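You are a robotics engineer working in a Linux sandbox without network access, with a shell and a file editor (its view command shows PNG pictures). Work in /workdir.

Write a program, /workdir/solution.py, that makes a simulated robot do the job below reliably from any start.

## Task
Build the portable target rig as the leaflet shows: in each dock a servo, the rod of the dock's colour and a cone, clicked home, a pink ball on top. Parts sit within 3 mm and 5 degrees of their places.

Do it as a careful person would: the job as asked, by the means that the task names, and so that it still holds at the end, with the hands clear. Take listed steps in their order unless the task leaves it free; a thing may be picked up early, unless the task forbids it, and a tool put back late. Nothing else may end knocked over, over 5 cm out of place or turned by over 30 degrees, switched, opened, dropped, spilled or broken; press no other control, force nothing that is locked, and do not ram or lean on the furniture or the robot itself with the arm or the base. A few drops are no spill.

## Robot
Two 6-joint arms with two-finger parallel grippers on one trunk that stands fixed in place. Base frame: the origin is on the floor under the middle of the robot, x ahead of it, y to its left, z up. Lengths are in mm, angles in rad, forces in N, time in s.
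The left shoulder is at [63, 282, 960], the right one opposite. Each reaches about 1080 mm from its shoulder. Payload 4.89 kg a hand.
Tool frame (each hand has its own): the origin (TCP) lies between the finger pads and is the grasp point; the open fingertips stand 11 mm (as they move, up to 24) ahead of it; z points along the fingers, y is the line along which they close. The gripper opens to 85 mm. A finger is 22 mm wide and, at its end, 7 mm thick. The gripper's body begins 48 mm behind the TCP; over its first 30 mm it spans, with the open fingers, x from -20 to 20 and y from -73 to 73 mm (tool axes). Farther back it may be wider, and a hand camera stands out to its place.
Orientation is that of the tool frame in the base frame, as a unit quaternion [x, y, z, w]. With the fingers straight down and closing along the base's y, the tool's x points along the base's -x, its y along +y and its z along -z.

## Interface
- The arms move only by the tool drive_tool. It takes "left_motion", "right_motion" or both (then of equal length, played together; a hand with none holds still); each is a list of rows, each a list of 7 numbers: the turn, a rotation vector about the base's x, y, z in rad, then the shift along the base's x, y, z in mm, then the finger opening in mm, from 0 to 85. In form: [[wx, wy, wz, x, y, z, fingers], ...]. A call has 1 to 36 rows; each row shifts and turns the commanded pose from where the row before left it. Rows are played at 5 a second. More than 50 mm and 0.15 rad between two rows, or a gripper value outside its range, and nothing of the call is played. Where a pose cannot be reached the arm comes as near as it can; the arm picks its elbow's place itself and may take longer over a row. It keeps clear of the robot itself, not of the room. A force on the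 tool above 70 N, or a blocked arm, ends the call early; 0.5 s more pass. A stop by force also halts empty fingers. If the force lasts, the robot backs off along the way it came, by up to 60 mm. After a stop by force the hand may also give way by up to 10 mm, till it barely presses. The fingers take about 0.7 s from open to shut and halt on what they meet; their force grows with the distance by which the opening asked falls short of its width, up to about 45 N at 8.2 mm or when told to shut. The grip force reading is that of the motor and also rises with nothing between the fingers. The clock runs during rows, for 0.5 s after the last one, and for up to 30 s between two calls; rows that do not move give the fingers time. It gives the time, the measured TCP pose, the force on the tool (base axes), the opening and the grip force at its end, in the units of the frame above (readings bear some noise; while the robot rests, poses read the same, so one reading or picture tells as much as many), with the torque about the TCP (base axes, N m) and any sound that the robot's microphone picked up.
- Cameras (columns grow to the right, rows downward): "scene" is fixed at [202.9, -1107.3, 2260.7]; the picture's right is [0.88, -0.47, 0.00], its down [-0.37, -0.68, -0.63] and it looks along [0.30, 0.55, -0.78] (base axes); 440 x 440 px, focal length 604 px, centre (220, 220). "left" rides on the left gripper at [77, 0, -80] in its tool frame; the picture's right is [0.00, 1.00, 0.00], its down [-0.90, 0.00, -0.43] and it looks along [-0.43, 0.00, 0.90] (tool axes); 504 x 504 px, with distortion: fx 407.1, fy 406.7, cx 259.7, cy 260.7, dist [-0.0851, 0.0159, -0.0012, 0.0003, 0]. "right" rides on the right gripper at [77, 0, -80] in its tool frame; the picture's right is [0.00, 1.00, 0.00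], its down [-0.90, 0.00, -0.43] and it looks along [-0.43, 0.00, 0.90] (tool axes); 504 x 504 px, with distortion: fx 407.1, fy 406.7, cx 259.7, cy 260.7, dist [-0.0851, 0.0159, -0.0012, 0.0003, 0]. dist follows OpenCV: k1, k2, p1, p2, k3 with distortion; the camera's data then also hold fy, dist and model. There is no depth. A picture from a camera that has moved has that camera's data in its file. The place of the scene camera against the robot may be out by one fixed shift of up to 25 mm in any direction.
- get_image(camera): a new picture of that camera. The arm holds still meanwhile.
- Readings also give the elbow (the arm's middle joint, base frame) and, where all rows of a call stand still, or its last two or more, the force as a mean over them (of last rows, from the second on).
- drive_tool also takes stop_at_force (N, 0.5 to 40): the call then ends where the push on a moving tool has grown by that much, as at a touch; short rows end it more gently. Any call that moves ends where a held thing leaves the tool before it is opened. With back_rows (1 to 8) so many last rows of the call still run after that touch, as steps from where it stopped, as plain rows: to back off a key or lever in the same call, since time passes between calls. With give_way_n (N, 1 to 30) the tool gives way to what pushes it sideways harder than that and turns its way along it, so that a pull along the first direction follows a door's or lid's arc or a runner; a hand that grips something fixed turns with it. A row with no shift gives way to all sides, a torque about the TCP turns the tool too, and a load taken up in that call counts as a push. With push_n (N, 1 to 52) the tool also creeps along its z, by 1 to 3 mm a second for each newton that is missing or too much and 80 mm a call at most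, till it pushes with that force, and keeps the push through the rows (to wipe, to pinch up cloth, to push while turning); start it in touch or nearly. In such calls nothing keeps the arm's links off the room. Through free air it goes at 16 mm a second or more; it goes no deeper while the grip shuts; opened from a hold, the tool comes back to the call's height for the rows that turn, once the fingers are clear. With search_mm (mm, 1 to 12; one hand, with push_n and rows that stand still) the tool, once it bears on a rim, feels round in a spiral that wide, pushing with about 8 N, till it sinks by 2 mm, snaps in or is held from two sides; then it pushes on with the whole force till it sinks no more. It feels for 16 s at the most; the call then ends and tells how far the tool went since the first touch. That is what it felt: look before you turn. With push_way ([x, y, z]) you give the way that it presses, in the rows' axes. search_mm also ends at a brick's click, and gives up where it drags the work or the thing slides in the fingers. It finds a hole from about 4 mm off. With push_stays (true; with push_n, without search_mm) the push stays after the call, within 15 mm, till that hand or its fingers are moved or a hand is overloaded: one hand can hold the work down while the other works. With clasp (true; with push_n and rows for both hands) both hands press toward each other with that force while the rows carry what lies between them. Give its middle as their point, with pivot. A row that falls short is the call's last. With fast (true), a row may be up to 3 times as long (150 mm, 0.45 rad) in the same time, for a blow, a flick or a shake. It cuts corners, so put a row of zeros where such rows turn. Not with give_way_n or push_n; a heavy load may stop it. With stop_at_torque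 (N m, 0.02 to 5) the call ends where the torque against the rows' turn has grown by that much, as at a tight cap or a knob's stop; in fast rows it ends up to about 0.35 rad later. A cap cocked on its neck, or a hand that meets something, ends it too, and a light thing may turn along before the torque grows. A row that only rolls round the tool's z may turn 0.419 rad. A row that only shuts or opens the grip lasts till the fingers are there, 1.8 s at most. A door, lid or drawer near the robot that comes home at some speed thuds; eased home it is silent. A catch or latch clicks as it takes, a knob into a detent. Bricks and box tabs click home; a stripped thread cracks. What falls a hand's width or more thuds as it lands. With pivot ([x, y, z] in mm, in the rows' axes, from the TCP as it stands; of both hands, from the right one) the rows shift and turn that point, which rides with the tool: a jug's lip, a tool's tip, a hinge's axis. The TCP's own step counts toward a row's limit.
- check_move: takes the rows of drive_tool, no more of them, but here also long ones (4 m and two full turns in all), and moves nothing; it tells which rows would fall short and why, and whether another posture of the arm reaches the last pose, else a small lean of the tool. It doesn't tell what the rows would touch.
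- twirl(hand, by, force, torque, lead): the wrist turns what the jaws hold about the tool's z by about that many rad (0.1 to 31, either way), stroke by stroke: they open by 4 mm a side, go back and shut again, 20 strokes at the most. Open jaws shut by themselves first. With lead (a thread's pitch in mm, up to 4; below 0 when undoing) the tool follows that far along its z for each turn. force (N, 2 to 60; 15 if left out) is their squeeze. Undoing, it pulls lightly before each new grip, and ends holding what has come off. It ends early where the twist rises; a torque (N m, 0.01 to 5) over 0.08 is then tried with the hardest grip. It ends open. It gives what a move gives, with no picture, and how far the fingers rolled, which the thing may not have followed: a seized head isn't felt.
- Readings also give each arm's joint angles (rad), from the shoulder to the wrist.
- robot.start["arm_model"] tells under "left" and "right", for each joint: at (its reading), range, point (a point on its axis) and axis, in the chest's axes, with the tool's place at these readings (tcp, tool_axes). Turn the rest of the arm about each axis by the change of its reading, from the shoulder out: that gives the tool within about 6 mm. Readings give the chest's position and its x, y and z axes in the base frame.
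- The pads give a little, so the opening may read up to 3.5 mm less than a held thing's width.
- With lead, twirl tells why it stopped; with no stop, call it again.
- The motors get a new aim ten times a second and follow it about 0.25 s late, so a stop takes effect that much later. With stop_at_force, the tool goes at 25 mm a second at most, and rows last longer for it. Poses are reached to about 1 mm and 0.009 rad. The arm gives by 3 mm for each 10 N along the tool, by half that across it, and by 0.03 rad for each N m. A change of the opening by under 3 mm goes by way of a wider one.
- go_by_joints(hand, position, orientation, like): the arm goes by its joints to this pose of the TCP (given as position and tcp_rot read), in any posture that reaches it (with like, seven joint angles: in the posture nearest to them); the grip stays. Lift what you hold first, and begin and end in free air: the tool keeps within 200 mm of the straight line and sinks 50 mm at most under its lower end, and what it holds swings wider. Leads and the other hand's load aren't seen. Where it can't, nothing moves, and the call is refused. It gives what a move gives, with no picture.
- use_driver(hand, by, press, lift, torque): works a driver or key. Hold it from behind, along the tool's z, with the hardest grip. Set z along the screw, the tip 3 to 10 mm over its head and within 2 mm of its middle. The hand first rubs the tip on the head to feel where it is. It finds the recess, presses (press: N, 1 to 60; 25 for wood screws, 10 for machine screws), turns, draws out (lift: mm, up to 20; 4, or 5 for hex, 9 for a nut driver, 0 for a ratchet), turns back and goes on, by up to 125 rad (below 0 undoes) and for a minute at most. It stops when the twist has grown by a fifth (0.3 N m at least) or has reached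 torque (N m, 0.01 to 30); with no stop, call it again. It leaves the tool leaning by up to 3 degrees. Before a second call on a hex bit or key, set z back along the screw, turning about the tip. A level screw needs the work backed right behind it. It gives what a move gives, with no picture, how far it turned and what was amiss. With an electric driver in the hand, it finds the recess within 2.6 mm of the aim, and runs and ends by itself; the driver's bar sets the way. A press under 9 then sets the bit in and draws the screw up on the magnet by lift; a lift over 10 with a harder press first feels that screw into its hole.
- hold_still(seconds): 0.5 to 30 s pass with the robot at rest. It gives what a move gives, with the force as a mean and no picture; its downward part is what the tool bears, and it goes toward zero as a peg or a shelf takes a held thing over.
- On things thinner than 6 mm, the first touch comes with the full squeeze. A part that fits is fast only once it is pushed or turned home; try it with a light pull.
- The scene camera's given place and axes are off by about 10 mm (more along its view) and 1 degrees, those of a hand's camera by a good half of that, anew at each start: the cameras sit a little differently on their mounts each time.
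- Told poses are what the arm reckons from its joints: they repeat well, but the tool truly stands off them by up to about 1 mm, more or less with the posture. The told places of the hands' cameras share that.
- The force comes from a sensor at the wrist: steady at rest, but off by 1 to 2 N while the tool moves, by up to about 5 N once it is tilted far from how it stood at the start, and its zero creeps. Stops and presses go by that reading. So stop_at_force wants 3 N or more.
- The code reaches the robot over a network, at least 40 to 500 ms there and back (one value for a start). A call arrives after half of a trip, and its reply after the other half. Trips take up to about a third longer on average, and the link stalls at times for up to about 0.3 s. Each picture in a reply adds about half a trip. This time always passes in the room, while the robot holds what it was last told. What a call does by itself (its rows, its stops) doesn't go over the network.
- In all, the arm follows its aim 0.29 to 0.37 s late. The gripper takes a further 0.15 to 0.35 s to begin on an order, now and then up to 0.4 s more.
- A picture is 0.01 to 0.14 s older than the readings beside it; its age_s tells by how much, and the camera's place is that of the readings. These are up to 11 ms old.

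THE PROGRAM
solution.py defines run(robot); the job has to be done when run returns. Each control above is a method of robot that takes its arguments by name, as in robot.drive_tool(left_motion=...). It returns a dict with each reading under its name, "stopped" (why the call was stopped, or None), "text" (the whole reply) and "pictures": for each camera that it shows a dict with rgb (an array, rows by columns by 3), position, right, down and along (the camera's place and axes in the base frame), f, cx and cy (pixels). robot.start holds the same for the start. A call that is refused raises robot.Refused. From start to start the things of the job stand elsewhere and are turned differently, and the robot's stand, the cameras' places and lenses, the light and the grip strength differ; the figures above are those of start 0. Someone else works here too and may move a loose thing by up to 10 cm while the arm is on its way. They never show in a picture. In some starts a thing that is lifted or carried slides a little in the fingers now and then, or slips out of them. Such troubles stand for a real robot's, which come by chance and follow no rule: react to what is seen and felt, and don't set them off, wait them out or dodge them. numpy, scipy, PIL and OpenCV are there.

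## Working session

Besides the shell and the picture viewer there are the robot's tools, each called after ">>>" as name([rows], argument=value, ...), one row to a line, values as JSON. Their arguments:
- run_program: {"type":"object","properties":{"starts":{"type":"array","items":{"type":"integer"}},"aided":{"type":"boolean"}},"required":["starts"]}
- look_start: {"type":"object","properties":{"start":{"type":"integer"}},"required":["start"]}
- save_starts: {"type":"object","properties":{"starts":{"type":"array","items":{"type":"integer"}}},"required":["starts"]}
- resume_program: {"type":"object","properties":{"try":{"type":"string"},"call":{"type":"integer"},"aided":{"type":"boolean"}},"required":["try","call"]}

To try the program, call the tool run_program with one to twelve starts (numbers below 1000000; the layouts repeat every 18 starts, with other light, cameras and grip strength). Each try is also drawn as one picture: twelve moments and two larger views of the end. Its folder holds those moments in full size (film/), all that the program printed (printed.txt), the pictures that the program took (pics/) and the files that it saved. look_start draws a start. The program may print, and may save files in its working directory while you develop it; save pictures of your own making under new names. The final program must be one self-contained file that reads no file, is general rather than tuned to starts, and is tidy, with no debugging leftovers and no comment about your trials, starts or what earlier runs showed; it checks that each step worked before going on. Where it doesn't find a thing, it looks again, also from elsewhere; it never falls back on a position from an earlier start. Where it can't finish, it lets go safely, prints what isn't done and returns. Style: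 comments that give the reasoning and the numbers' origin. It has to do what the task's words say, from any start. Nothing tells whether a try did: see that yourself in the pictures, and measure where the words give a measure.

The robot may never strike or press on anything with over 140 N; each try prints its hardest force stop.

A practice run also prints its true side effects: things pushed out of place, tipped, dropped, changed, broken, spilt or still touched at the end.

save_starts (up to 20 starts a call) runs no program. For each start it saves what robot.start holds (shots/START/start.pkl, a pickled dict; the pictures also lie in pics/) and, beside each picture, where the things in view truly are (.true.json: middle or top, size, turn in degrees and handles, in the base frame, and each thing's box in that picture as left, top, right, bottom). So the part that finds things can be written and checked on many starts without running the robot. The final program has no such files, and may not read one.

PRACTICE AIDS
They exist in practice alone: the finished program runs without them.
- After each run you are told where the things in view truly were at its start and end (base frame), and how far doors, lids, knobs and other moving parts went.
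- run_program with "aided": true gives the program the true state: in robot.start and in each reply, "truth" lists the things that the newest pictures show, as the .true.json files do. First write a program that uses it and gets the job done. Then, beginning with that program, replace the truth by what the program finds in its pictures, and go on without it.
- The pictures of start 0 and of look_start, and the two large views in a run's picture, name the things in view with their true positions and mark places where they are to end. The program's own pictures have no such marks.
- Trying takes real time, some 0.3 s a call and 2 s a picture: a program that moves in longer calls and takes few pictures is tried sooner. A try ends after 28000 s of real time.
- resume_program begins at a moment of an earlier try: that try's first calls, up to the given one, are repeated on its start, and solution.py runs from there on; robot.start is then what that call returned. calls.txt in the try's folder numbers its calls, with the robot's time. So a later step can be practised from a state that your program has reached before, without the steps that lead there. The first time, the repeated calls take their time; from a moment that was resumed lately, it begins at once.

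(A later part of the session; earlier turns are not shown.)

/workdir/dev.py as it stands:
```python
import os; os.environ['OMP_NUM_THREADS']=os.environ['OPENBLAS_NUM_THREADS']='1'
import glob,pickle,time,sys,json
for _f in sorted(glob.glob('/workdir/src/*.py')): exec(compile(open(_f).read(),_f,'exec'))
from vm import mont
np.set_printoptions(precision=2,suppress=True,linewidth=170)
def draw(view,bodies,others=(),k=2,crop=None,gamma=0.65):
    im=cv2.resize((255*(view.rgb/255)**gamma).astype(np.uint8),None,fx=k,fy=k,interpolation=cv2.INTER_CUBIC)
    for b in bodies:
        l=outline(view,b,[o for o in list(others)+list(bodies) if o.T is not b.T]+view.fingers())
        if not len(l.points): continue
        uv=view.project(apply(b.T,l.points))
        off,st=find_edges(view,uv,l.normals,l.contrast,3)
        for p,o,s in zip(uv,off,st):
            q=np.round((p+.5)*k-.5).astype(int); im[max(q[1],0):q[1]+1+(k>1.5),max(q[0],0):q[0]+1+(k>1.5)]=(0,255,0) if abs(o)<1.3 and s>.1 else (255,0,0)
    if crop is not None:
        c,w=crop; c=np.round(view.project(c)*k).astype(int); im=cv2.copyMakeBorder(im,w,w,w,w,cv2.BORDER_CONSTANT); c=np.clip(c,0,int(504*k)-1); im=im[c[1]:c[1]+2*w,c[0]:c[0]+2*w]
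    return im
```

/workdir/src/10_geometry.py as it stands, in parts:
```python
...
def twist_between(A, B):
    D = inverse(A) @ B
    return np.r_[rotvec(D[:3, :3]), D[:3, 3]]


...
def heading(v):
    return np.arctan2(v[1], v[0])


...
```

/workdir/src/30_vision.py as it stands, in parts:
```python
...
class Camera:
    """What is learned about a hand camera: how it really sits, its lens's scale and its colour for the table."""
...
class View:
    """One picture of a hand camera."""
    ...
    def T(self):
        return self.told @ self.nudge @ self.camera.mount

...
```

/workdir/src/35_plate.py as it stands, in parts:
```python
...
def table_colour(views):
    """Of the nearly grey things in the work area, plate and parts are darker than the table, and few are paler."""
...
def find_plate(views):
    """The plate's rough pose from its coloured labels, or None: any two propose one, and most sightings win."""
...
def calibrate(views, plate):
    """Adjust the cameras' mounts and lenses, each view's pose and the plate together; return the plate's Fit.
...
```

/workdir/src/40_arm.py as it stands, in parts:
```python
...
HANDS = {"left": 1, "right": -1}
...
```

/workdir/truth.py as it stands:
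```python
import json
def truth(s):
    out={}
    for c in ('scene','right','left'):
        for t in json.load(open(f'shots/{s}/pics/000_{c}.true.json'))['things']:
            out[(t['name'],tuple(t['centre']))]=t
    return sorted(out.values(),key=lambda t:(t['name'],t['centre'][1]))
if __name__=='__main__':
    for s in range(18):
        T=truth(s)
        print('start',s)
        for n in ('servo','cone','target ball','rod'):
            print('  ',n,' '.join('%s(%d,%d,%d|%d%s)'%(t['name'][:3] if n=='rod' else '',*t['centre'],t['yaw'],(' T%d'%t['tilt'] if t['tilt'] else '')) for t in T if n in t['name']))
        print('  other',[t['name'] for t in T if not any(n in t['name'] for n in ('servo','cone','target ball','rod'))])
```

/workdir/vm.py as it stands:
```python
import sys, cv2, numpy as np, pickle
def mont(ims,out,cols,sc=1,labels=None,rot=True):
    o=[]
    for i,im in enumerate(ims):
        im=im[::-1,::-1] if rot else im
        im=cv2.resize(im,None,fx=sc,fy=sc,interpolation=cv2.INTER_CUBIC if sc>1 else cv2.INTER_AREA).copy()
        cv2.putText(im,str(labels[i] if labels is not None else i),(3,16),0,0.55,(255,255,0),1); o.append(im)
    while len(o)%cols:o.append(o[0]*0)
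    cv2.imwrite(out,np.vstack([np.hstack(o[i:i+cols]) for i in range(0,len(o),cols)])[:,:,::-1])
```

>>> run_program(starts=[3,4,5,6,7,8,9,10,11,12,13,14])

```text
start 3: the program ran to its end; ended at 65 s after 39 calls; force stops 0; side effects: none; picture: runs/007_start3/film.png
truly, at the start (base frame, mm): target ball middle [1022.0, -71.0, 769.0], turned -178.0 degrees; target ball middle [973.0, 54.0, 769.0], turned -25.0 degrees; target ball middle [782.0, -467.0, 769.0], turned -173.0 degrees; target ball middle [683.0, -35.0, 769.0], turned 94.0 degrees; target ball middle [621.0, -223.0, 769.0], turned 79.0 degrees; target servo middle [994.0, 334.0, 782.0], turned -81.0 degrees; red grip rod middle [835.0, 395.0, 787.0], turned -91.0 degrees; ball cone middle [793.0, -265.0, 771.0], turned -170.0 degrees; target servo middle [735.0, 337.0, 782.0], turned 120.0 degrees; blue grip rod middle [907.0, 499.0, 827.0], turned -91.0 degrees; ball cone middle [811.0, -41.0, 779.0], turned -3.0 degrees; target servo middle [1005.0, 478.0, 782.0], turned 173.0 degrees; yellow grip rod middle [836.0, 465.0, 797.0], turned -91.0 degrees; ball cone middle [981.0, -483.0, 769.0], turned 146.0 degrees; target servo middle [701.0, 487.0, 782.0], turned -37.0 degrees; green grip rod middle [905.0, 359.0, 817.0], turned -91.0 degrees
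truly, at the end (base frame, mm): target ball middle [1022.0, -71.0, 769.0], turned -178.0 degrees; target ball middle [973.0, 54.0, 769.0], turned -25.0 degrees; target ball middle [782.0, -467.0, 769.0], turned -173.0 degrees; target ball middle [683.0, -35.0, 769.0], turned 94.0 degrees; target ball middle [621.0, -223.0, 769.0], turned 79.0 degrees; target servo middle [994.0, 334.0, 782.0], turned -81.0 degrees; red grip rod middle [835.0, 395.0, 787.0], turned -91.0 degrees; ball cone middle [793.0, -265.0, 771.0], turned -170.0 degrees; target servo middle [735.0, 337.0, 782.0], turned 120.0 degrees; blue grip rod middle [907.0, 499.0, 827.0], turned -91.0 degrees; ball cone middle [811.0, -41.0, 779.0], turned -3.0 degrees; target servo middle [1005.0, 478.0, 782.0], turned 173.0 degrees; yellow grip rod middle [836.0, 465.0, 797.0], turned -91.0 degrees; ball cone middle [981.0, -483.0, 769.0], turned 146.0 degrees; target servo middle [701.0, 487.0, 782.0], turned -37.0 degrees; green grip rod middle [905.0, 359.0, 817.0], turned -91.0 degrees
t 64.9

start 4: the program ran to its end; ended at 73 s after 39 calls; force stops 0; side effects: none; picture: runs/007_start4/film.png
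truly, at the start (base frame, mm): target ball middle [787.0, -134.0, 775.0], turned -77.0 degrees; target ball middle [783.0, -270.0, 775.0], turned -90.0 degrees; target ball middle [645.0, -306.0, 769.0], turned -107.0 degrees; target ball middle [611.0, -198.0, 769.0], turned -95.0 degrees; target servo middle [714.0, 423.0, 782.0], turned 145.0 degrees; red grip rod middle [796.0, 385.0, 787.0], turned -97.0 degrees; ball cone middle [988.0, -65.0, 769.0], turned -169.0 degrees; target servo middle [975.0, 405.0, 782.0], turned 9.0 degrees; blue grip rod middle [877.0, 481.0, 827.0], turned -97.0 degrees; ball cone middle [849.0, -437.0, 769.0], turned 49.0 degrees; target servo middle [969.0, 235.0, 782.0], turned -88.0 degrees; yellow grip rod middle [804.0, 455.0, 797.0], turned -97.0 degrees; ball cone middle [770.0, -434.0, 769.0], turned -22.0 degrees; target servo middle [715.0, 353.0, 782.0], turned 141.0 degrees; green grip rod middle [861.0, 342.0, 817.0], turned -97.0 degrees; ball cone middle [885.0, -151.0, 762.0], turned -135.0 degrees
truly, at the end (base frame, mm): target ball middle [787.0, -134.0, 775.0], turned -77.0 degrees; target ball middle [783.0, -270.0, 775.0], turned -90.0 degrees; target ball middle [645.0, -306.0, 769.0], turned -107.0 degrees; target ball middle [679.0, 56.0, 769.0], turned -176.0 degrees; target ball middle [611.0, -198.0, 769.0], turned -95.0 degrees; target servo middle [714.0, 423.0, 782.0], turned 145.0 degrees; red grip rod middle [796.0, 385.0, 787.0], turned -97.0 degrees; ball cone middle [988.0, -65.0, 769.0], turned -169.0 degrees; target servo middle [975.0, 405.0, 782.0], turned 9.0 degrees; blue grip rod middle [877.0, 481.0, 827.0], turned -97.0 degrees; ball cone middle [849.0, -437.0, 769.0], turned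 49.0 degrees; target servo middle [969.0, 235.0, 782.0], turned -88.0 degrees; yellow grip rod middle [804.0, 455.0, 797.0], turned -97.0 degrees; ball cone middle [770.0, -434.0, 769.0], turned -22.0 degrees; target servo middle [715.0, 353.0, 782.0], turned 141.0 degrees; green grip rod middle [861.0, 342.0, 817.0], turned -97.0 degrees
t 73.2

start 5: the program ran to its end; ended at 63 s after 39 calls; force stops 0; side effects: none; picture: runs/007_start5/film.png
truly, at the start (base frame, mm): target ball middle [920.0, -455.0, 769.0], turned 43.0 degrees; target ball middle [739.0, -264.0, 775.0], turned -89.0 degrees; target ball middle [730.0, -462.0, 769.0], turned 150.0 degrees; target ball middle [663.0, -221.0, 775.0], turned -89.0 degrees; target ball middle [689.0, -16.0, 769.0], turned 89.0 degrees; target servo middle [1030.0, 515.0, 782.0], turned -10.0 degrees; red grip rod middle [814.0, 381.0, 787.0], turned -59.0 degrees; ball cone middle [993.0, -115.0, 769.0], turned 161.0 degrees; target servo middle [706.0, 212.0, 782.0], turned -147.0 degrees; blue grip rod middle [820.0, 507.0, 827.0], turned -59.0 degrees; ball cone middle [917.0, -314.0, 779.0], turned 176.0 degrees; target servo middle [996.0, 234.0, 782.0], turned 153.0 degrees; yellow grip rod middle [778.0, 441.0, 797.0], turned -59.0 degrees; ball cone middle [953.0, 62.0, 757.0], turned 32.0 degrees; target servo middle [1034.0, 403.0, 782.0], turned -143.0 degrees; green grip rod middle [892.0, 387.0, 817.0], turned -59.0 degrees
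truly, at the end (base frame, mm): target ball middle [920.0, -455.0, 769.0], turned 43.0 degrees; target ball middle [739.0, -264.0, 775.0], turned -89.0 degrees; target ball middle [730.0, -462.0, 769.0], turned 150.0 degrees; target ball middle [663.0, -221.0, 775.0], turned -89.0 degrees; target ball middle [689.0, -16.0, 769.0], turned 89.0 degrees; target servo middle [1030.0, 515.0, 782.0], turned -10.0 degrees; red grip rod middle [814.0, 381.0, 787.0], turned -59.0 degrees; ball cone middle [993.0, -115.0, 769.0], turned 161.0 degrees; target servo middle [706.0, 212.0, 782.0], turned -147.0 degrees; blue grip rod middle [820.0, 507.0, 827.0], turned -59.0 degrees; ball cone middle [917.0, -314.0, 779.0], turned 176.0 degrees; target servo middle [996.0, 234.0, 782.0], turned 153.0 degrees; yellow grip rod middle [778.0, 441.0, 797.0], turned -59.0 degrees; ball cone middle [953.0, 62.0, 757.0], turned 32.0 degrees; target servo middle [1034.0, 403.0, 782.0], turned -143.0 degrees; green grip rod middle [892.0, 387.0, 817.0], turned -59.0 degrees
t 62.9

start 6: the program ran to its end; ended at 73 s after 39 calls; force stops 0; side effects: none; picture: runs/007_start6/film.png
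truly, at the start (base frame, mm): target ball middle [1019.0, -110.0, 769.0], turned 170.0 degrees; target ball middle [642.0, -334.0, 769.0], turned 150.0 degrees; target ball middle [800.0, -541.0, 769.0], turned -156.0 degrees; target ball middle [665.0, -91.0, 769.0], turned 66.0 degrees; target ball middle [635.0, -470.0, 769.0], turned -37.0 degrees; target servo middle [782.0, 513.0, 782.0], turned 62.0 degrees; red grip rod middle [872.0, 269.0, 787.0], turned -87.0 degrees; ball cone middle [851.0, -45.0, 779.0], turned 71.0 degrees; target servo middle [663.0, 261.0, 782.0], turned 69.0 degrees; blue grip rod middle [937.0, 377.0, 827.0], turned -87.0 degrees; ball cone middle [642.0, -194.0, 769.0], turned -39.0 degrees; target servo middle [686.0, 97.0, 782.0], turned -174.0 degrees; yellow grip rod middle [869.0, 339.0, 797.0], turned -87.0 degrees; ball cone middle [898.0, -318.0, 779.0], turned 82.0 degrees; target servo middle [1022.0, 243.0, 782.0], turned 160.0 degrees; green grip rod middle [944.0, 237.0, 817.0], turned -87.0 degrees
truly, at the end (base frame, mm): target ball middle [1019.0, -110.0, 769.0], turned 170.0 degrees; target ball middle [642.0, -334.0, 769.0], turned 150.0 degrees; target ball middle [800.0, -541.0, 769.0], turned -156.0 degrees; target ball middle [665.0, -91.0, 769.0], turned 66.0 degrees; target ball middle [635.0, -470.0, 769.0], turned -37.0 degrees; target servo middle [782.0, 513.0, 782.0], turned 62.0 degrees; red grip rod middle [872.0, 269.0, 787.0], turned -87.0 degrees; ball cone middle [851.0, -45.0, 779.0], turned 71.0 degrees; target servo middle [663.0, 261.0, 782.0], turned 69.0 degrees; blue grip rod middle [937.0, 377.0, 827.0], turned -87.0 degrees; ball cone middle [642.0, -194.0, 769.0], turned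 -39.0 degrees; target servo middle [686.0, 97.0, 782.0], turned -174.0 degrees; yellow grip rod middle [869.0, 339.0, 797.0], turned -87.0 degrees; ball cone middle [898.0, -318.0, 779.0], turned 82.0 degrees; target servo middle [1022.0, 243.0, 782.0], turned 160.0 degrees; green grip rod middle [944.0, 237.0, 817.0], turned -87.0 degrees
t 72.8

start 7: the program ran to its end; ended at 62 s after 39 calls; force stops 0; side effects: none; picture: runs/007_start7/film.png
truly, at the start (base frame, mm): target ball middle [771.0, -284.0, 775.0], turned -150.0 degrees; target ball middle [970.0, -225.0, 769.0], turned -142.0 degrees; target ball middle [942.0, -584.0, 769.0], turned 117.0 degrees; target ball middle [686.0, -124.0, 769.0], turned 147.0 degrees; target ball middle [678.0, -218.0, 769.0], turned 169.0 degrees; target servo middle [652.0, 281.0, 782.0], turned 112.0 degrees; red grip rod middle [785.0, 221.0, 787.0], turned -84.0 degrees; ball cone middle [1000.0, 98.0, 769.0], turned 164.0 degrees; target servo middle [1070.0, 346.0, 782.0], turned -43.0 degrees; blue grip rod middle [844.0, 332.0, 827.0], turned -84.0 degrees; ball cone middle [1002.0, -57.0, 769.0], turned 27.0 degrees; target servo middle [858.0, 415.0, 782.0], turned 153.0 degrees; yellow grip rod middle [778.0, 291.0, 797.0], turned -84.0 degrees; ball cone middle [1073.0, -243.0, 769.0], turned 61.0 degrees; target servo middle [668.0, 127.0, 782.0], turned -157.0 degrees; green grip rod middle [858.0, 193.0, 817.0], turned -84.0 degrees
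truly, at the end (base frame, mm): target ball middle [771.0, -284.0, 775.0], turned -150.0 degrees; target ball middle [970.0, -225.0, 769.0], turned -142.0 degrees; target ball middle [942.0, -584.0, 769.0], turned 117.0 degrees; target ball middle [686.0, -124.0, 769.0], turned 147.0 degrees; target ball middle [678.0, -218.0, 769.0], turned 169.0 degrees; target servo middle [652.0, 281.0, 782.0], turned 112.0 degrees; red grip rod middle [785.0, 221.0, 787.0], turned -84.0 degrees; ball cone middle [1000.0, 98.0, 769.0], turned 164.0 degrees; target servo middle [1070.0, 346.0, 782.0], turned -43.0 degrees; blue grip rod middle [844.0, 332.0, 827.0], turned -84.0 degrees; ball cone middle [1002.0, -57.0, 769.0], turned 27.0 degrees; target servo middle [858.0, 415.0, 782.0], turned 153.0 degrees; yellow grip rod middle [778.0, 291.0, 797.0], turned -84.0 degrees; ball cone middle [1073.0, -243.0, 769.0], turned 61.0 degrees; target servo middle [668.0, 127.0, 782.0], turned -157.0 degrees; green grip rod middle [858.0, 193.0, 817.0], turned -84.0 degrees
t 62.0

start 8: the program ran to its end; ended at 70 s after 39 calls; force stops 0; side effects: none; picture: runs/007_start8/film.png
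truly, at the start (base frame, mm): target ball middle [1010.0, 44.0, 769.0], turned -16.0 degrees; target ball middle [1070.0, -191.0, 769.0], turned 137.0 degrees; target ball middle [850.0, -449.0, 769.0], turned -45.0 degrees; target ball middle [650.0, -82.0, 769.0], turned -124.0 degrees; target ball middle [707.0, -314.0, 775.0], turned -90.0 degrees; target servo middle [716.0, 459.0, 782.0], turned -177.0 degrees; red grip rod middle [849.0, 380.0, 787.0], turned -91.0 degrees; ball cone middle [992.0, 127.0, 769.0], turned 159.0 degrees; target servo middle [760.0, 354.0, 782.0], turned 47.0 degrees; blue grip rod middle [920.0, 484.0, 827.0], turned -91.0 degrees; ball cone middle [1048.0, -76.0, 769.0], turned -92.0 degrees; target servo middle [1034.0, 365.0, 782.0], turned -112.0 degrees; yellow grip rod middle [850.0, 450.0, 797.0], turned -91.0 degrees; ball cone middle [968.0, -438.0, 769.0], turned -143.0 degrees; target servo middle [672.0, 176.0, 782.0], turned -128.0 degrees; green grip rod middle [918.0, 344.0, 817.0], turned -91.0 degrees
truly, at the end (base frame, mm): target ball middle [1010.0, 44.0, 769.0], turned -16.0 degrees; target ball middle [1070.0, -191.0, 769.0], turned 137.0 degrees; target ball middle [850.0, -449.0, 769.0], turned -45.0 degrees; target ball middle [650.0, -82.0, 769.0], turned -124.0 degrees; target ball middle [707.0, -314.0, 775.0], turned -90.0 degrees; target servo middle [716.0, 459.0, 782.0], turned -177.0 degrees; red grip rod middle [849.0, 380.0, 787.0], turned -91.0 degrees; ball cone middle [992.0, 127.0, 769.0], turned 159.0 degrees; target servo middle [760.0, 354.0, 782.0], turned 47.0 degrees; blue grip rod middle [920.0, 484.0, 827.0], turned -91.0 degrees; ball cone middle [1048.0, -76.0, 769.0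], turned -92.0 degrees; target servo middle [1034.0, 365.0, 782.0], turned -112.0 degrees; yellow grip rod middle [850.0, 450.0, 797.0], turned -91.0 degrees; ball cone middle [968.0, -438.0, 769.0], turned -143.0 degrees; target servo middle [672.0, 176.0, 782.0], turned -128.0 degrees; green grip rod middle [918.0, 344.0, 817.0], turned -91.0 degrees
t 70.2

start 9: the program ran to its end; ended at 59 s after 39 calls; force stops 0; side effects: none; picture: runs/007_start9/film.png
truly, at the start (base frame, mm): target ball middle [652.0, -193.0, 769.0], turned -152.0 degrees; target ball middle [949.0, -125.0, 769.0], turned 66.0 degrees; target ball middle [790.0, -564.0, 769.0], turned 18.0 degrees; target ball middle [698.0, -324.0, 775.0], turned -84.0 degrees; target ball middle [669.0, -82.0, 769.0], turned 63.0 degrees; target servo middle [912.0, 264.0, 782.0], turned -50.0 degrees; red grip rod middle [757.0, 319.0, 787.0], turned -99.0 degrees; ball cone middle [756.0, -34.0, 779.0], turned -116.0 degrees; target servo middle [953.0, 444.0, 782.0], turned 69.0 degrees; blue grip rod middle [842.0, 412.0, 827.0], turned -99.0 degrees; ball cone middle [685.0, -410.0, 781.0], turned 44.0 degrees; target servo middle [649.0, 117.0, 782.0], turned 107.0 degrees; yellow grip rod middle [768.0, 388.0, 797.0], turned -99.0 degrees; ball cone middle [982.0, -479.0, 756.0], turned -168.0 degrees; target servo middle [668.0, 482.0, 782.0], turned 144.0 degrees; green grip rod middle [821.0, 274.0, 817.0], turned -99.0 degrees
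truly, at the end (base frame, mm): target ball middle [652.0, -193.0, 769.0], turned -152.0 degrees; target ball middle [949.0, -125.0, 769.0], turned 66.0 degrees; target ball middle [790.0, -564.0, 769.0], turned 18.0 degrees; target ball middle [698.0, -324.0, 775.0], turned -84.0 degrees; target ball middle [669.0, -82.0, 769.0], turned 63.0 degrees; target servo middle [912.0, 264.0, 782.0], turned -50.0 degrees; red grip rod middle [757.0, 319.0, 787.0], turned -99.0 degrees; ball cone middle [756.0, -34.0, 779.0], turned -116.0 degrees; target servo middle [953.0, 444.0, 782.0], turned 69.0 degrees; blue grip rod middle [842.0, 412.0, 827.0], turned -99.0 degrees; ball cone middle [685.0, -410.0, 781.0], turned 44.0 degrees; target servo middle [649.0, 117.0, 782.0], turned 107.0 degrees; yellow grip rod middle [768.0, 388.0, 797.0], turned -99.0 degrees; ball cone middle [982.0, -479.0, 756.0], turned -168.0 degrees; target servo middle [668.0, 482.0, 782.0], turned 144.0 degrees; green grip rod middle [821.0, 274.0, 817.0], turned -99.0 degrees
t 59.1

start 10: the program ran to its end; ended at 60 s after 39 calls; force stops 0; side effects: none; picture: runs/007_start10/film.png
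truly, at the start (base frame, mm): target ball middle [845.0, -622.0, 769.0], turned 104.0 degrees; target ball middle [951.0, -243.0, 769.0], turned 23.0 degrees; target ball middle [783.0, -508.0, 775.0], turned -90.0 degrees; target ball middle [785.0, -284.0, 775.0], turned -10.0 degrees; target ball middle [629.0, -534.0, 769.0], turned -134.0 degrees; target servo middle [742.0, 264.0, 782.0], turned 30.0 degrees; red grip rod middle [902.0, 231.0, 787.0], turned -91.0 degrees; ball cone middle [664.0, -210.0, 769.0], turned -150.0 degrees; target servo middle [802.0, 411.0, 782.0], turned 21.0 degrees; blue grip rod middle [975.0, 334.0, 827.0], turned -91.0 degrees; ball cone middle [914.0, -447.0, 779.0], turned 142.0 degrees; target servo middle [671.0, 134.0, 782.0], turned 148.0 degrees; yellow grip rod middle [904.0, 301.0, 797.0], turned -91.0 degrees; ball cone middle [723.0, -583.0, 769.0], turned 82.0 degrees; target servo middle [675.0, 344.0, 782.0], turned -73.0 degrees; green grip rod middle [972.0, 194.0, 817.0], turned -91.0 degrees
truly, at the end (base frame, mm): target ball middle [845.0, -622.0, 769.0], turned 104.0 degrees; target ball middle [951.0, -243.0, 769.0], turned 23.0 degrees; target ball middle [783.0, -508.0, 775.0], turned -90.0 degrees; target ball middle [785.0, -284.0, 775.0], turned -10.0 degrees; target ball middle [629.0, -534.0, 769.0], turned -134.0 degrees; target servo middle [742.0, 264.0, 782.0], turned 30.0 degrees; red grip rod middle [902.0, 231.0, 787.0], turned -91.0 degrees; ball cone middle [664.0, -210.0, 769.0], turned -150.0 degrees; target servo middle [802.0, 411.0, 782.0], turned 21.0 degrees; blue grip rod middle [975.0, 334.0, 827.0], turned -91.0 degrees; ball cone middle [914.0, -447.0, 779.0], turned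 142.0 degrees; target servo middle [671.0, 134.0, 782.0], turned 148.0 degrees; yellow grip rod middle [904.0, 301.0, 797.0], turned -91.0 degrees; ball cone middle [723.0, -583.0, 769.0], turned 82.0 degrees; target servo middle [675.0, 344.0, 782.0], turned -73.0 degrees; green grip rod middle [972.0, 194.0, 817.0], turned -91.0 degrees
t 59.9

start 11: the program ran to its end; ended at 59 s after 39 calls; force stops 0; side effects: none; picture: runs/007_start11/film.png
truly, at the start (base frame, mm): target ball middle [783.0, -282.0, 775.0], turned -90.0 degrees; target ball middle [783.0, -370.0, 775.0], turned -90.0 degrees; target ball middle [958.0, -175.0, 769.0], turned -64.0 degrees; target ball middle [697.0, -558.0, 769.0], turned -168.0 degrees; target ball middle [651.0, -380.0, 769.0], turned -9.0 degrees; target servo middle [660.0, 203.0, 782.0], turned 33.0 degrees; red grip rod middle [882.0, 274.0, 787.0], turned -60.0 degrees; ball cone middle [966.0, -460.0, 779.0], turned 3.0 degrees; target servo middle [697.0, 409.0, 782.0], turned 22.0 degrees; blue grip rod middle [890.0, 400.0, 827.0], turned -60.0 degrees; ball cone middle [695.0, -127.0, 769.0], turned 63.0 degrees; target servo middle [743.0, 305.0, 782.0], turned -5.0 degrees; yellow grip rod middle [847.0, 335.0, 797.0], turned -60.0 degrees; ball cone middle [849.0, -47.0, 779.0], turned 19.0 degrees; target servo middle [972.0, 141.0, 782.0], turned -68.0 degrees; green grip rod middle [960.0, 279.0, 817.0], turned -60.0 degrees
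truly, at the end (base frame, mm): target ball middle [783.0, -282.0, 775.0], turned -90.0 degrees; target ball middle [783.0, -370.0, 775.0], turned -90.0 degrees; target ball middle [958.0, -175.0, 769.0], turned -64.0 degrees; target ball middle [697.0, -558.0, 769.0], turned -168.0 degrees; target ball middle [651.0, -380.0, 769.0], turned -9.0 degrees; target servo middle [660.0, 203.0, 782.0], turned 33.0 degrees; red grip rod middle [882.0, 274.0, 787.0], turned -60.0 degrees; ball cone middle [966.0, -460.0, 779.0], turned 3.0 degrees; target servo middle [697.0, 409.0, 782.0], turned 22.0 degrees; blue grip rod middle [890.0, 400.0, 827.0], turned -60.0 degrees; ball cone middle [695.0, -127.0, 769.0], turned 63.0 degrees; target servo middle [743.0, 305.0, 782.0], turned -5.0 degrees; yellow grip rod middle [847.0, 335.0, 797.0], turned -60.0 degrees; ball cone middle [849.0, -47.0, 779.0], turned 19.0 degrees; target servo middle [972.0, 141.0, 782.0], turned -68.0 degrees; green grip rod middle [960.0, 279.0, 817.0], turned -60.0 degrees
t 59.1

start 12: the program ran to its end; ended at 62 s after 39 calls; force stops 0; side effects: none; picture: runs/007_start12/film.png
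truly, at the start (base frame, mm): target ball middle [783.0, -332.0, 775.0], turned -90.0 degrees; target ball middle [783.0, -420.0, 775.0], turned -90.0 degrees; target ball middle [790.0, -625.0, 769.0], turned -97.0 degrees; target ball middle [643.0, -401.0, 769.0], turned 115.0 degrees; target ball middle [664.0, -226.0, 769.0], turned 40.0 degrees; target servo middle [874.0, 399.0, 782.0], turned -130.0 degrees; red grip rod middle [765.0, 214.0, 787.0], turned -88.0 degrees; ball cone middle [833.0, -105.0, 779.0], turned 167.0 degrees; target servo middle [652.0, 166.0, 782.0], turned -124.0 degrees; blue grip rod middle [830.0, 321.0, 827.0], turned -88.0 degrees; ball cone middle [765.0, -184.0, 779.0], turned 74.0 degrees; target servo middle [984.0, 51.0, 782.0], turned -95.0 degrees; yellow grip rod middle [762.0, 284.0, 797.0], turned -88.0 degrees; ball cone middle [1074.0, -369.0, 769.0], turned -95.0 degrees; target servo middle [663.0, 7.0, 782.0], turned 73.0 degrees; green grip rod middle [836.0, 182.0, 817.0], turned -88.0 degrees
truly, at the end (base frame, mm): target ball middle [783.0, -332.0, 775.0], turned -90.0 degrees; target ball middle [783.0, -420.0, 775.0], turned -90.0 degrees; target ball middle [643.0, -401.0, 769.0], turned 115.0 degrees; target ball middle [664.0, -226.0, 769.0], turned 40.0 degrees; target servo middle [874.0, 399.0, 782.0], turned -130.0 degrees; red grip rod middle [765.0, 214.0, 787.0], turned -88.0 degrees; ball cone middle [833.0, -105.0, 779.0], turned 167.0 degrees; target servo middle [652.0, 166.0, 782.0], turned -124.0 degrees; blue grip rod middle [830.0, 321.0, 827.0], turned -88.0 degrees; ball cone middle [765.0, -184.0, 779.0], turned 74.0 degrees; target servo middle [984.0, 51.0, 782.0], turned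 -95.0 degrees; yellow grip rod middle [762.0, 284.0, 797.0], turned -88.0 degrees; ball cone middle [1074.0, -369.0, 769.0], turned -95.0 degrees; target servo middle [663.0, 7.0, 782.0], turned 73.0 degrees; green grip rod middle [836.0, 182.0, 817.0], turned -88.0 degrees; ball cone middle [734.0, -496.0, 781.0], turned -112.0 degrees
t 62.1

start 13: the program ran to its end; ended at 61 s after 39 calls; force stops 0; side effects: none; picture: runs/007_start13/film.png
truly, at the start (base frame, mm): target ball middle [999.0, -292.0, 769.0], turned -6.0 degrees; target ball middle [711.0, -667.0, 769.0], turned 157.0 degrees; target ball middle [783.0, -558.0, 775.0], turned -90.0 degrees; target ball middle [640.0, -240.0, 769.0], turned 161.0 degrees; target ball middle [732.0, -334.0, 775.0], turned -52.0 degrees; target servo middle [723.0, 251.0, 782.0], turned -125.0 degrees; red grip rod middle [836.0, 250.0, 787.0], turned -116.0 degrees; ball cone middle [1014.0, -178.0, 769.0], turned -16.0 degrees; target servo middle [651.0, 14.0, 782.0], turned -140.0 degrees; blue grip rod middle [945.0, 313.0, 827.0], turned -116.0 degrees; ball cone middle [914.0, -455.0, 779.0], turned 87.0 degrees; target servo middle [670.0, -89.0, 782.0], turned -6.0 degrees; yellow grip rod middle [867.0, 313.0, 797.0], turned -116.0 degrees; ball cone middle [858.0, -564.0, 779.0], turned -108.0 degrees; target servo middle [652.0, 158.0, 782.0], turned -67.0 degrees; green grip rod middle [883.0, 188.0, 817.0], turned -116.0 degrees
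truly, at the end (base frame, mm): target ball middle [999.0, -292.0, 769.0], turned -6.0 degrees; target ball middle [711.0, -667.0, 769.0], turned 157.0 degrees; target ball middle [783.0, -558.0, 775.0], turned -90.0 degrees; target ball middle [640.0, -240.0, 769.0], turned 161.0 degrees; target ball middle [732.0, -334.0, 775.0], turned -52.0 degrees; target servo middle [723.0, 251.0, 782.0], turned -125.0 degrees; red grip rod middle [836.0, 250.0, 787.0], turned -116.0 degrees; ball cone middle [1014.0, -178.0, 769.0], turned -16.0 degrees; target servo middle [651.0, 14.0, 782.0], turned -140.0 degrees; blue grip rod middle [945.0, 313.0, 827.0], turned -116.0 degrees; ball cone middle [914.0, -455.0, 779.0], turned 87.0 degrees; target servo middle [670.0, -89.0, 782.0], turned -6.0 degrees; yellow grip rod middle [867.0, 313.0, 797.0], turned -116.0 degrees; ball cone middle [858.0, -564.0, 779.0], turned -108.0 degrees; target servo middle [652.0, 158.0, 782.0], turned -67.0 degrees; green grip rod middle [883.0, 188.0, 817.0], turned -116.0 degrees
t 60.8

start 14: the program ran to its end; ended at 58 s after 39 calls; force stops 0; side effects: none; picture: runs/007_start14/film.png
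truly, at the start (base frame, mm): target ball middle [675.0, -64.0, 769.0], turned 103.0 degrees; target ball middle [690.0, -152.0, 769.0], turned 177.0 degrees; target ball middle [786.0, -184.0, 775.0], turned -81.0 degrees; target ball middle [707.0, -276.0, 775.0], turned -90.0 degrees; target ball middle [692.0, -511.0, 769.0], turned -153.0 degrees; target servo middle [1077.0, 290.0, 782.0], turned -22.0 degrees; red grip rod middle [857.0, 311.0, 787.0], turned -88.0 degrees; ball cone middle [934.0, -146.0, 769.0], turned -43.0 degrees; target servo middle [675.0, 397.0, 782.0], turned 155.0 degrees; blue grip rod middle [923.0, 418.0, 827.0], turned -88.0 degrees; ball cone middle [896.0, -508.0, 769.0], turned -70.0 degrees; target servo middle [916.0, 493.0, 782.0], turned -108.0 degrees; yellow grip rod middle [854.0, 381.0, 797.0], turned -88.0 degrees; ball cone middle [1057.0, -297.0, 769.0], turned -56.0 degrees; target servo middle [1012.0, 288.0, 782.0], turned -87.0 degrees; green grip rod middle [928.0, 278.0, 817.0], turned -88.0 degrees
truly, at the end (base frame, mm): target ball middle [675.0, -64.0, 769.0], turned 103.0 degrees; target ball middle [690.0, -152.0, 769.0], turned 177.0 degrees; target ball middle [786.0, -184.0, 775.0], turned -81.0 degrees; target ball middle [707.0, -276.0, 775.0], turned -90.0 degrees; target ball middle [692.0, -511.0, 769.0], turned -153.0 degrees; target servo middle [1077.0, 290.0, 782.0], turned -22.0 degrees; red grip rod middle [857.0, 311.0, 787.0], turned -88.0 degrees; ball cone middle [934.0, -146.0, 769.0], turned -43.0 degrees; target servo middle [675.0, 397.0, 782.0], turned 155.0 degrees; blue grip rod middle [923.0, 418.0, 827.0], turned -88.0 degrees; ball cone middle [896.0, -508.0, 769.0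], turned -70.0 degrees; target servo middle [916.0, 493.0, 782.0], turned -108.0 degrees; yellow grip rod middle [854.0, 381.0, 797.0], turned -88.0 degrees; ball cone middle [1057.0, -297.0, 769.0], turned -56.0 degrees; target servo middle [1012.0, 288.0, 782.0], turned -87.0 degrees; green grip rod middle [928.0, 278.0, 817.0], turned -88.0 degrees
t 58.1
```

>>> run_program(starts=[15,16,17])

```text
start 15: the program ran to its end; ended at 66 s after 39 calls; force stops 0; side effects: none; picture: runs/008_start15/film.png
truly, at the start (base frame, mm): target ball middle [671.0, 43.0, 769.0], turned 66.0 degrees; target ball middle [1048.0, -142.0, 769.0], turned 151.0 degrees; target ball middle [958.0, -451.0, 769.0], turned -149.0 degrees; target ball middle [698.0, -309.0, 775.0], turned -175.0 degrees; target ball middle [861.0, -481.0, 769.0], turned 131.0 degrees; target servo middle [1042.0, 574.0, 782.0], turned -3.0 degrees; red grip rod middle [810.0, 396.0, 787.0], turned -85.0 degrees; ball cone middle [698.0, -435.0, 769.0], turned 153.0 degrees; target servo middle [641.0, 164.0, 782.0], turned -69.0 degrees; blue grip rod middle [871.0, 507.0, 827.0], turned -85.0 degrees; ball cone middle [964.0, 40.0, 769.0], turned -145.0 degrees; target servo middle [1041.0, 141.0, 782.0], turned 78.0 degrees; yellow grip rod middle [804.0, 466.0, 797.0], turned -85.0 degrees; ball cone middle [770.0, -234.0, 781.0], turned 153.0 degrees; target servo middle [684.0, 292.0, 782.0], turned -99.0 degrees; green grip rod middle [883.0, 367.0, 817.0], turned -85.0 degrees
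truly, at the end (base frame, mm): target ball middle [671.0, 43.0, 769.0], turned 66.0 degrees; target ball middle [1048.0, -142.0, 769.0], turned 151.0 degrees; target ball middle [958.0, -451.0, 769.0], turned -149.0 degrees; target ball middle [698.0, -309.0, 775.0], turned -175.0 degrees; target ball middle [861.0, -481.0, 769.0], turned 131.0 degrees; target servo middle [1042.0, 574.0, 782.0], turned -3.0 degrees; red grip rod middle [810.0, 396.0, 787.0], turned -85.0 degrees; ball cone middle [698.0, -435.0, 769.0], turned 153.0 degrees; target servo middle [641.0, 164.0, 782.0], turned -69.0 degrees; blue grip rod middle [871.0, 507.0, 827.0], turned -85.0 degrees; ball cone middle [964.0, 40.0, 769.0], turned -145.0 degrees; target servo middle [1041.0, 141.0, 782.0], turned 78.0 degrees; yellow grip rod middle [804.0, 466.0, 797.0], turned -85.0 degrees; ball cone middle [770.0, -234.0, 781.0], turned 153.0 degrees; target servo middle [684.0, 292.0, 782.0], turned -99.0 degrees; green grip rod middle [883.0, 367.0, 817.0], turned -85.0 degrees
t 65.8

start 16: the program ran to its end; ended at 61 s after 39 calls; force stops 0; side effects: none; picture: runs/008_start16/film.png
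truly, at the start (base frame, mm): target ball middle [654.0, -173.0, 769.0], turned -134.0 degrees; target ball middle [885.0, -565.0, 769.0], turned 33.0 degrees; target ball middle [783.0, -458.0, 775.0], turned -90.0 degrees; target ball middle [781.0, -574.0, 769.0], turned -62.0 degrees; target ball middle [653.0, -444.0, 769.0], turned 61.0 degrees; target servo middle [1002.0, 264.0, 782.0], turned 101.0 degrees; red grip rod middle [838.0, 299.0, 787.0], turned -101.0 degrees; ball cone middle [847.0, -248.0, 762.0], turned 0.0 degrees; target servo middle [753.0, 430.0, 782.0], turned 144.0 degrees; blue grip rod middle [927.0, 389.0, 827.0], turned -101.0 degrees; ball cone middle [760.0, -234.0, 769.0], turned -134.0 degrees; target servo middle [705.0, 357.0, 782.0], turned -62.0 degrees; yellow grip rod middle [851.0, 368.0, 797.0], turned -101.0 degrees; ball cone middle [957.0, -135.0, 769.0], turned -12.0 degrees; target servo middle [987.0, 126.0, 782.0], turned -120.0 degrees; green grip rod middle [900.0, 251.0, 817.0], turned -101.0 degrees
truly, at the end (base frame, mm): target ball middle [654.0, -173.0, 769.0], turned -134.0 degrees; target ball middle [885.0, -565.0, 769.0], turned 33.0 degrees; target ball middle [783.0, -458.0, 775.0], turned -90.0 degrees; target ball middle [781.0, -574.0, 769.0], turned -62.0 degrees; target ball middle [653.0, -444.0, 769.0], turned 61.0 degrees; target servo middle [1002.0, 264.0, 782.0], turned 101.0 degrees; red grip rod middle [838.0, 299.0, 787.0], turned -101.0 degrees; ball cone middle [847.0, -248.0, 762.0], turned 0.0 degrees; target servo middle [753.0, 430.0, 782.0], turned 144.0 degrees; blue grip rod middle [927.0, 389.0, 827.0], turned -101.0 degrees; ball cone middle [760.0, -234.0, 769.0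], turned -134.0 degrees; target servo middle [705.0, 357.0, 782.0], turned -62.0 degrees; yellow grip rod middle [851.0, 368.0, 797.0], turned -101.0 degrees; ball cone middle [957.0, -135.0, 769.0], turned -12.0 degrees; target servo middle [987.0, 126.0, 782.0], turned -120.0 degrees; green grip rod middle [900.0, 251.0, 817.0], turned -101.0 degrees
t 60.5

start 17: the program ran to its end; ended at 68 s after 39 calls; force stops 0; side effects: none; picture: runs/008_start17/film.png
truly, at the start (base frame, mm): target ball middle [904.0, -546.0, 769.0], turned -82.0 degrees; target ball middle [991.0, -158.0, 769.0], turned 113.0 degrees; target ball middle [778.0, -550.0, 769.0], turned 130.0 degrees; target ball middle [631.0, -215.0, 769.0], turned 92.0 degrees; target ball middle [633.0, -484.0, 769.0], turned 135.0 degrees; target servo middle [984.0, 236.0, 782.0], turned 123.0 degrees; red grip rod middle [814.0, 267.0, 787.0], turned -83.0 degrees; ball cone middle [868.0, -421.0, 779.0], turned -144.0 degrees; target servo middle [773.0, 485.0, 782.0], turned 164.0 degrees; blue grip rod middle [871.0, 379.0, 827.0], turned -83.0 degrees; ball cone middle [1045.0, 53.0, 769.0], turned -55.0 degrees; target servo middle [1062.0, 402.0, 782.0], turned 92.0 degrees; yellow grip rod middle [806.0, 336.0, 797.0], turned -83.0 degrees; ball cone middle [849.0, -170.0, 779.0], turned 93.0 degrees; target servo middle [649.0, 137.0, 782.0], turned 73.0 degrees; green grip rod middle [888.0, 241.0, 817.0], turned -83.0 degrees
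truly, at the end (base frame, mm): target ball middle [904.0, -546.0, 769.0], turned -82.0 degrees; target ball middle [991.0, -158.0, 769.0], turned 113.0 degrees; target ball middle [778.0, -550.0, 769.0], turned 130.0 degrees; target ball middle [631.0, -215.0, 769.0], turned 92.0 degrees; target ball middle [633.0, -484.0, 769.0], turned 135.0 degrees; target servo middle [984.0, 236.0, 782.0], turned 123.0 degrees; red grip rod middle [814.0, 267.0, 787.0], turned -83.0 degrees; ball cone middle [868.0, -421.0, 779.0], turned -144.0 degrees; target servo middle [773.0, 485.0, 782.0], turned 164.0 degrees; blue grip rod middle [871.0, 379.0, 827.0], turned -83.0 degrees; ball cone middle [1045.0, 53.0, 769.0], turned -55.0 degrees; target servo middle [1062.0, 402.0, 782.0], turned 92.0 degrees; yellow grip rod middle [806.0, 336.0, 797.0], turned -83.0 degrees; ball cone middle [849.0, -170.0, 779.0], turned 93.0 degrees; target servo middle [649.0, 137.0, 782.0], turned 73.0 degrees; green grip rod middle [888.0, 241.0, 817.0], turned -83.0 degrees
t 67.9
```

```bash
cd /workdir
cat >> dev.py <<'EOF'
from truth import truth
def load(s,cal=True):
    f=glob.glob(f'/workdir/runs/00[678]_start{s}/views.pkl')[0]
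    S=pickle.load(open(f,'rb')); cams={h:Camera() for h in HANDS}
    V=[View(e['pic'],cams[e['hand']],85) for e in S]
    for v,e in zip(V,S): v.tag,v.hand=e['tag'],e['hand']
    for h in HANDS: cams[h].grey=table_colour([v for v in V if v.hand==h and v.tag=='survey'])
    cf=f'/workdir/cache/cal{s}.pkl'
    if cal and os.path.exists(cf):
        plate,ms,nd=pickle.load(open(cf,'rb'))
        for h in HANDS: cams[h].mount,cams[h].zoom=ms[h]
        for v,n in zip(V,nd): v.nudge=n
        return V,plate
    P=find_plate([v for v in V if v.hand=='left' and v.tag=='survey'])
    F=calibrate(V,P); os.makedirs('/workdir/cache',exist_ok=True)
    pickle.dump((F.T,{h:(c.mount,c.zoom) for h,c in cams.items()},[v.nudge for v in V]),open(cf,'wb'))
    print(s,F.T[:3,3],'%.2f'%np.degrees(heading(F.T[:3,0])),'q %.2f'%F.quality,*[f'{twist_between(np.eye(4),c.mount)*[57.3,57.3,57.3,1,1,1]} {c.zoom:.4f}' for c in cams.values()])
    return V,F.T
EOF
cat > t.py <<'EOF'
from dev import *
np.set_printoptions(precision=1)
for s in range(18): V,P=load(s,False)
V,P=load(5)
mont([v.rgb.astype(np.uint8) for v in V],'v/a.png',6,0.62,labels=[v.tag+' '+v.hand for v in V])
EOF
python3 t.py
```

```text
0 [825.5 -19.3 740. ] 0.04 q 0.90 [ 0.2 -0.2  0.7 -0.6  3.3 -3.3] 0.9973 [ 0.4 -0.1 -0.3  1.8  0.2 -9. ] 0.9980
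1 [825.4 -20.7 740. ] -0.02 q 0.92 [ 0.5 -0.5 -0.1  0.6  5.1 -2.5] 0.9990 [-0.   0.3  0.1 -3.7 -2.5  2.5] 0.9979
2 [825.2 -69.2 740. ] 0.05 q 0.93 [-0.2  0.1  0.  -3.2  0.8 -1.4] 0.9957 [-0.6  0.   0.   4.6  2.3 10.5] 1.0000
3 [824.8  79.7 740. ] 0.04 q 0.95 [ 0.1  0.2  0.3 -1.   0.3 -1.9] 0.9965 [  0.   -0.5   0.5  -2.4  -5.9 -13.5] 0.9954
4 [825.1  79.5 740. ] -0.04 q 0.93 [ 0.1  0.   0.2  1.3 -0.9 10.2] 0.9984 [-0.4 -0.2 -0.4  1.8 -3.6 -4.1] 0.9964
5 [824.5  80.5 740. ] -0.02 q 0.92 [-0.8  0.4  0.1 -1.7  6.3  5. ] 0.9969 [ 0.1  0.  -0.2 -2.7  1.6  4. ] 0.9992
6 [825.1 -20.1 740. ] 0.05 q 0.94 [ 0.   0.3  0.   1.  -4.7  4.5] 0.9970 [-0.7  0.7  0.2  1.9  8.2 -7.4] 0.9973
7 [825.3 -69.6 740. ] 0.08 q 0.93 [ 0.2 -0.   0.5 -1.4  1.7  4.5] 0.9978 [-0.2 -0.4  0.3 -3.8 -1.7  6.8] 0.9989
8 [825.2  79.5 740. ] -0.04 q 0.94 [-0.9 -0.2 -0.6 -4.8 -3.5  0.6] 0.9966 [ 0.1 -0.2 -0.1  7.7 -5.3  3.6] 0.9974
9 [824.7 -20.7 740. ] 0.00 q 0.90 [-0.1  0.4 -0.2 -2.9 -1.6  1. ] 0.9986 [-0.   0.5 -0.3  0.9 -4.5  8.1] 0.9990
10 [825.2 -70.1 740. ] 0.05 q 0.95 [-0.5 -0.2 -0.4 -5.2 -3.8  5.8] 0.9969 [ 0.3 -0.5  0.  -3.4 -0.2  1.2] 0.9985
11 [825.3 -20.8 740. ] -0.03 q 0.92 [  0.4   0.5   0.   -3.3  -2.8 -11.4] 0.9975 [-0.1  0.3 -0.1 -2.3  1.4 -1.2] 0.9981
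12 [824.6 -69.4 740. ] -0.01 q 0.90 [-0.2 -0.6  0.1  3.1 -2.4  5.7] 0.9971 [-0.4  0.1  0.3 -3.2  1.3 -8.6] 0.9957
13 [ 824.9 -120.1  740. ] -0.06 q 0.92 [-0.1  0.  -0.1  0.3 -2.  10.5] 0.9991 [ 0.2  0.1 -0.5  8.8 -0.8  9.3] 0.9981
14 [825.6  30.9 740. ] 0.03 q 0.92 [ 0.6 -0.4 -0.   2.6 -5.5  6.7] 0.9972 [-0.7 -0.8  0.2 -2.7 -1.6  6.5] 0.9997
15 [824.7  80.2 740. ] -0.02 q 0.95 [ 0.1  0.1  0.1  0.5  1.3 -1.7] 0.9958 [-0.5 -0.5  0.3 -2.7  4.5 -2.7] 0.9971
16 [824.7 -20.5 740. ] -0.02 q 0.94 [-0.1  0.5  0.2  4.6  4.8 11. ] 0.9979 [ 0.1 -0.4 -0.7 -1.3 -6.5  0.3] 0.9966
17 [823.8 -19.5 740. ] -0.07 q 0.93 [ 0.1 -0.   0.5 -1.1 -4.1 -2.3] 0.9969 [ 0.1 -0.2  0.4 -2.6  6.2 -3. ] 0.9964
```

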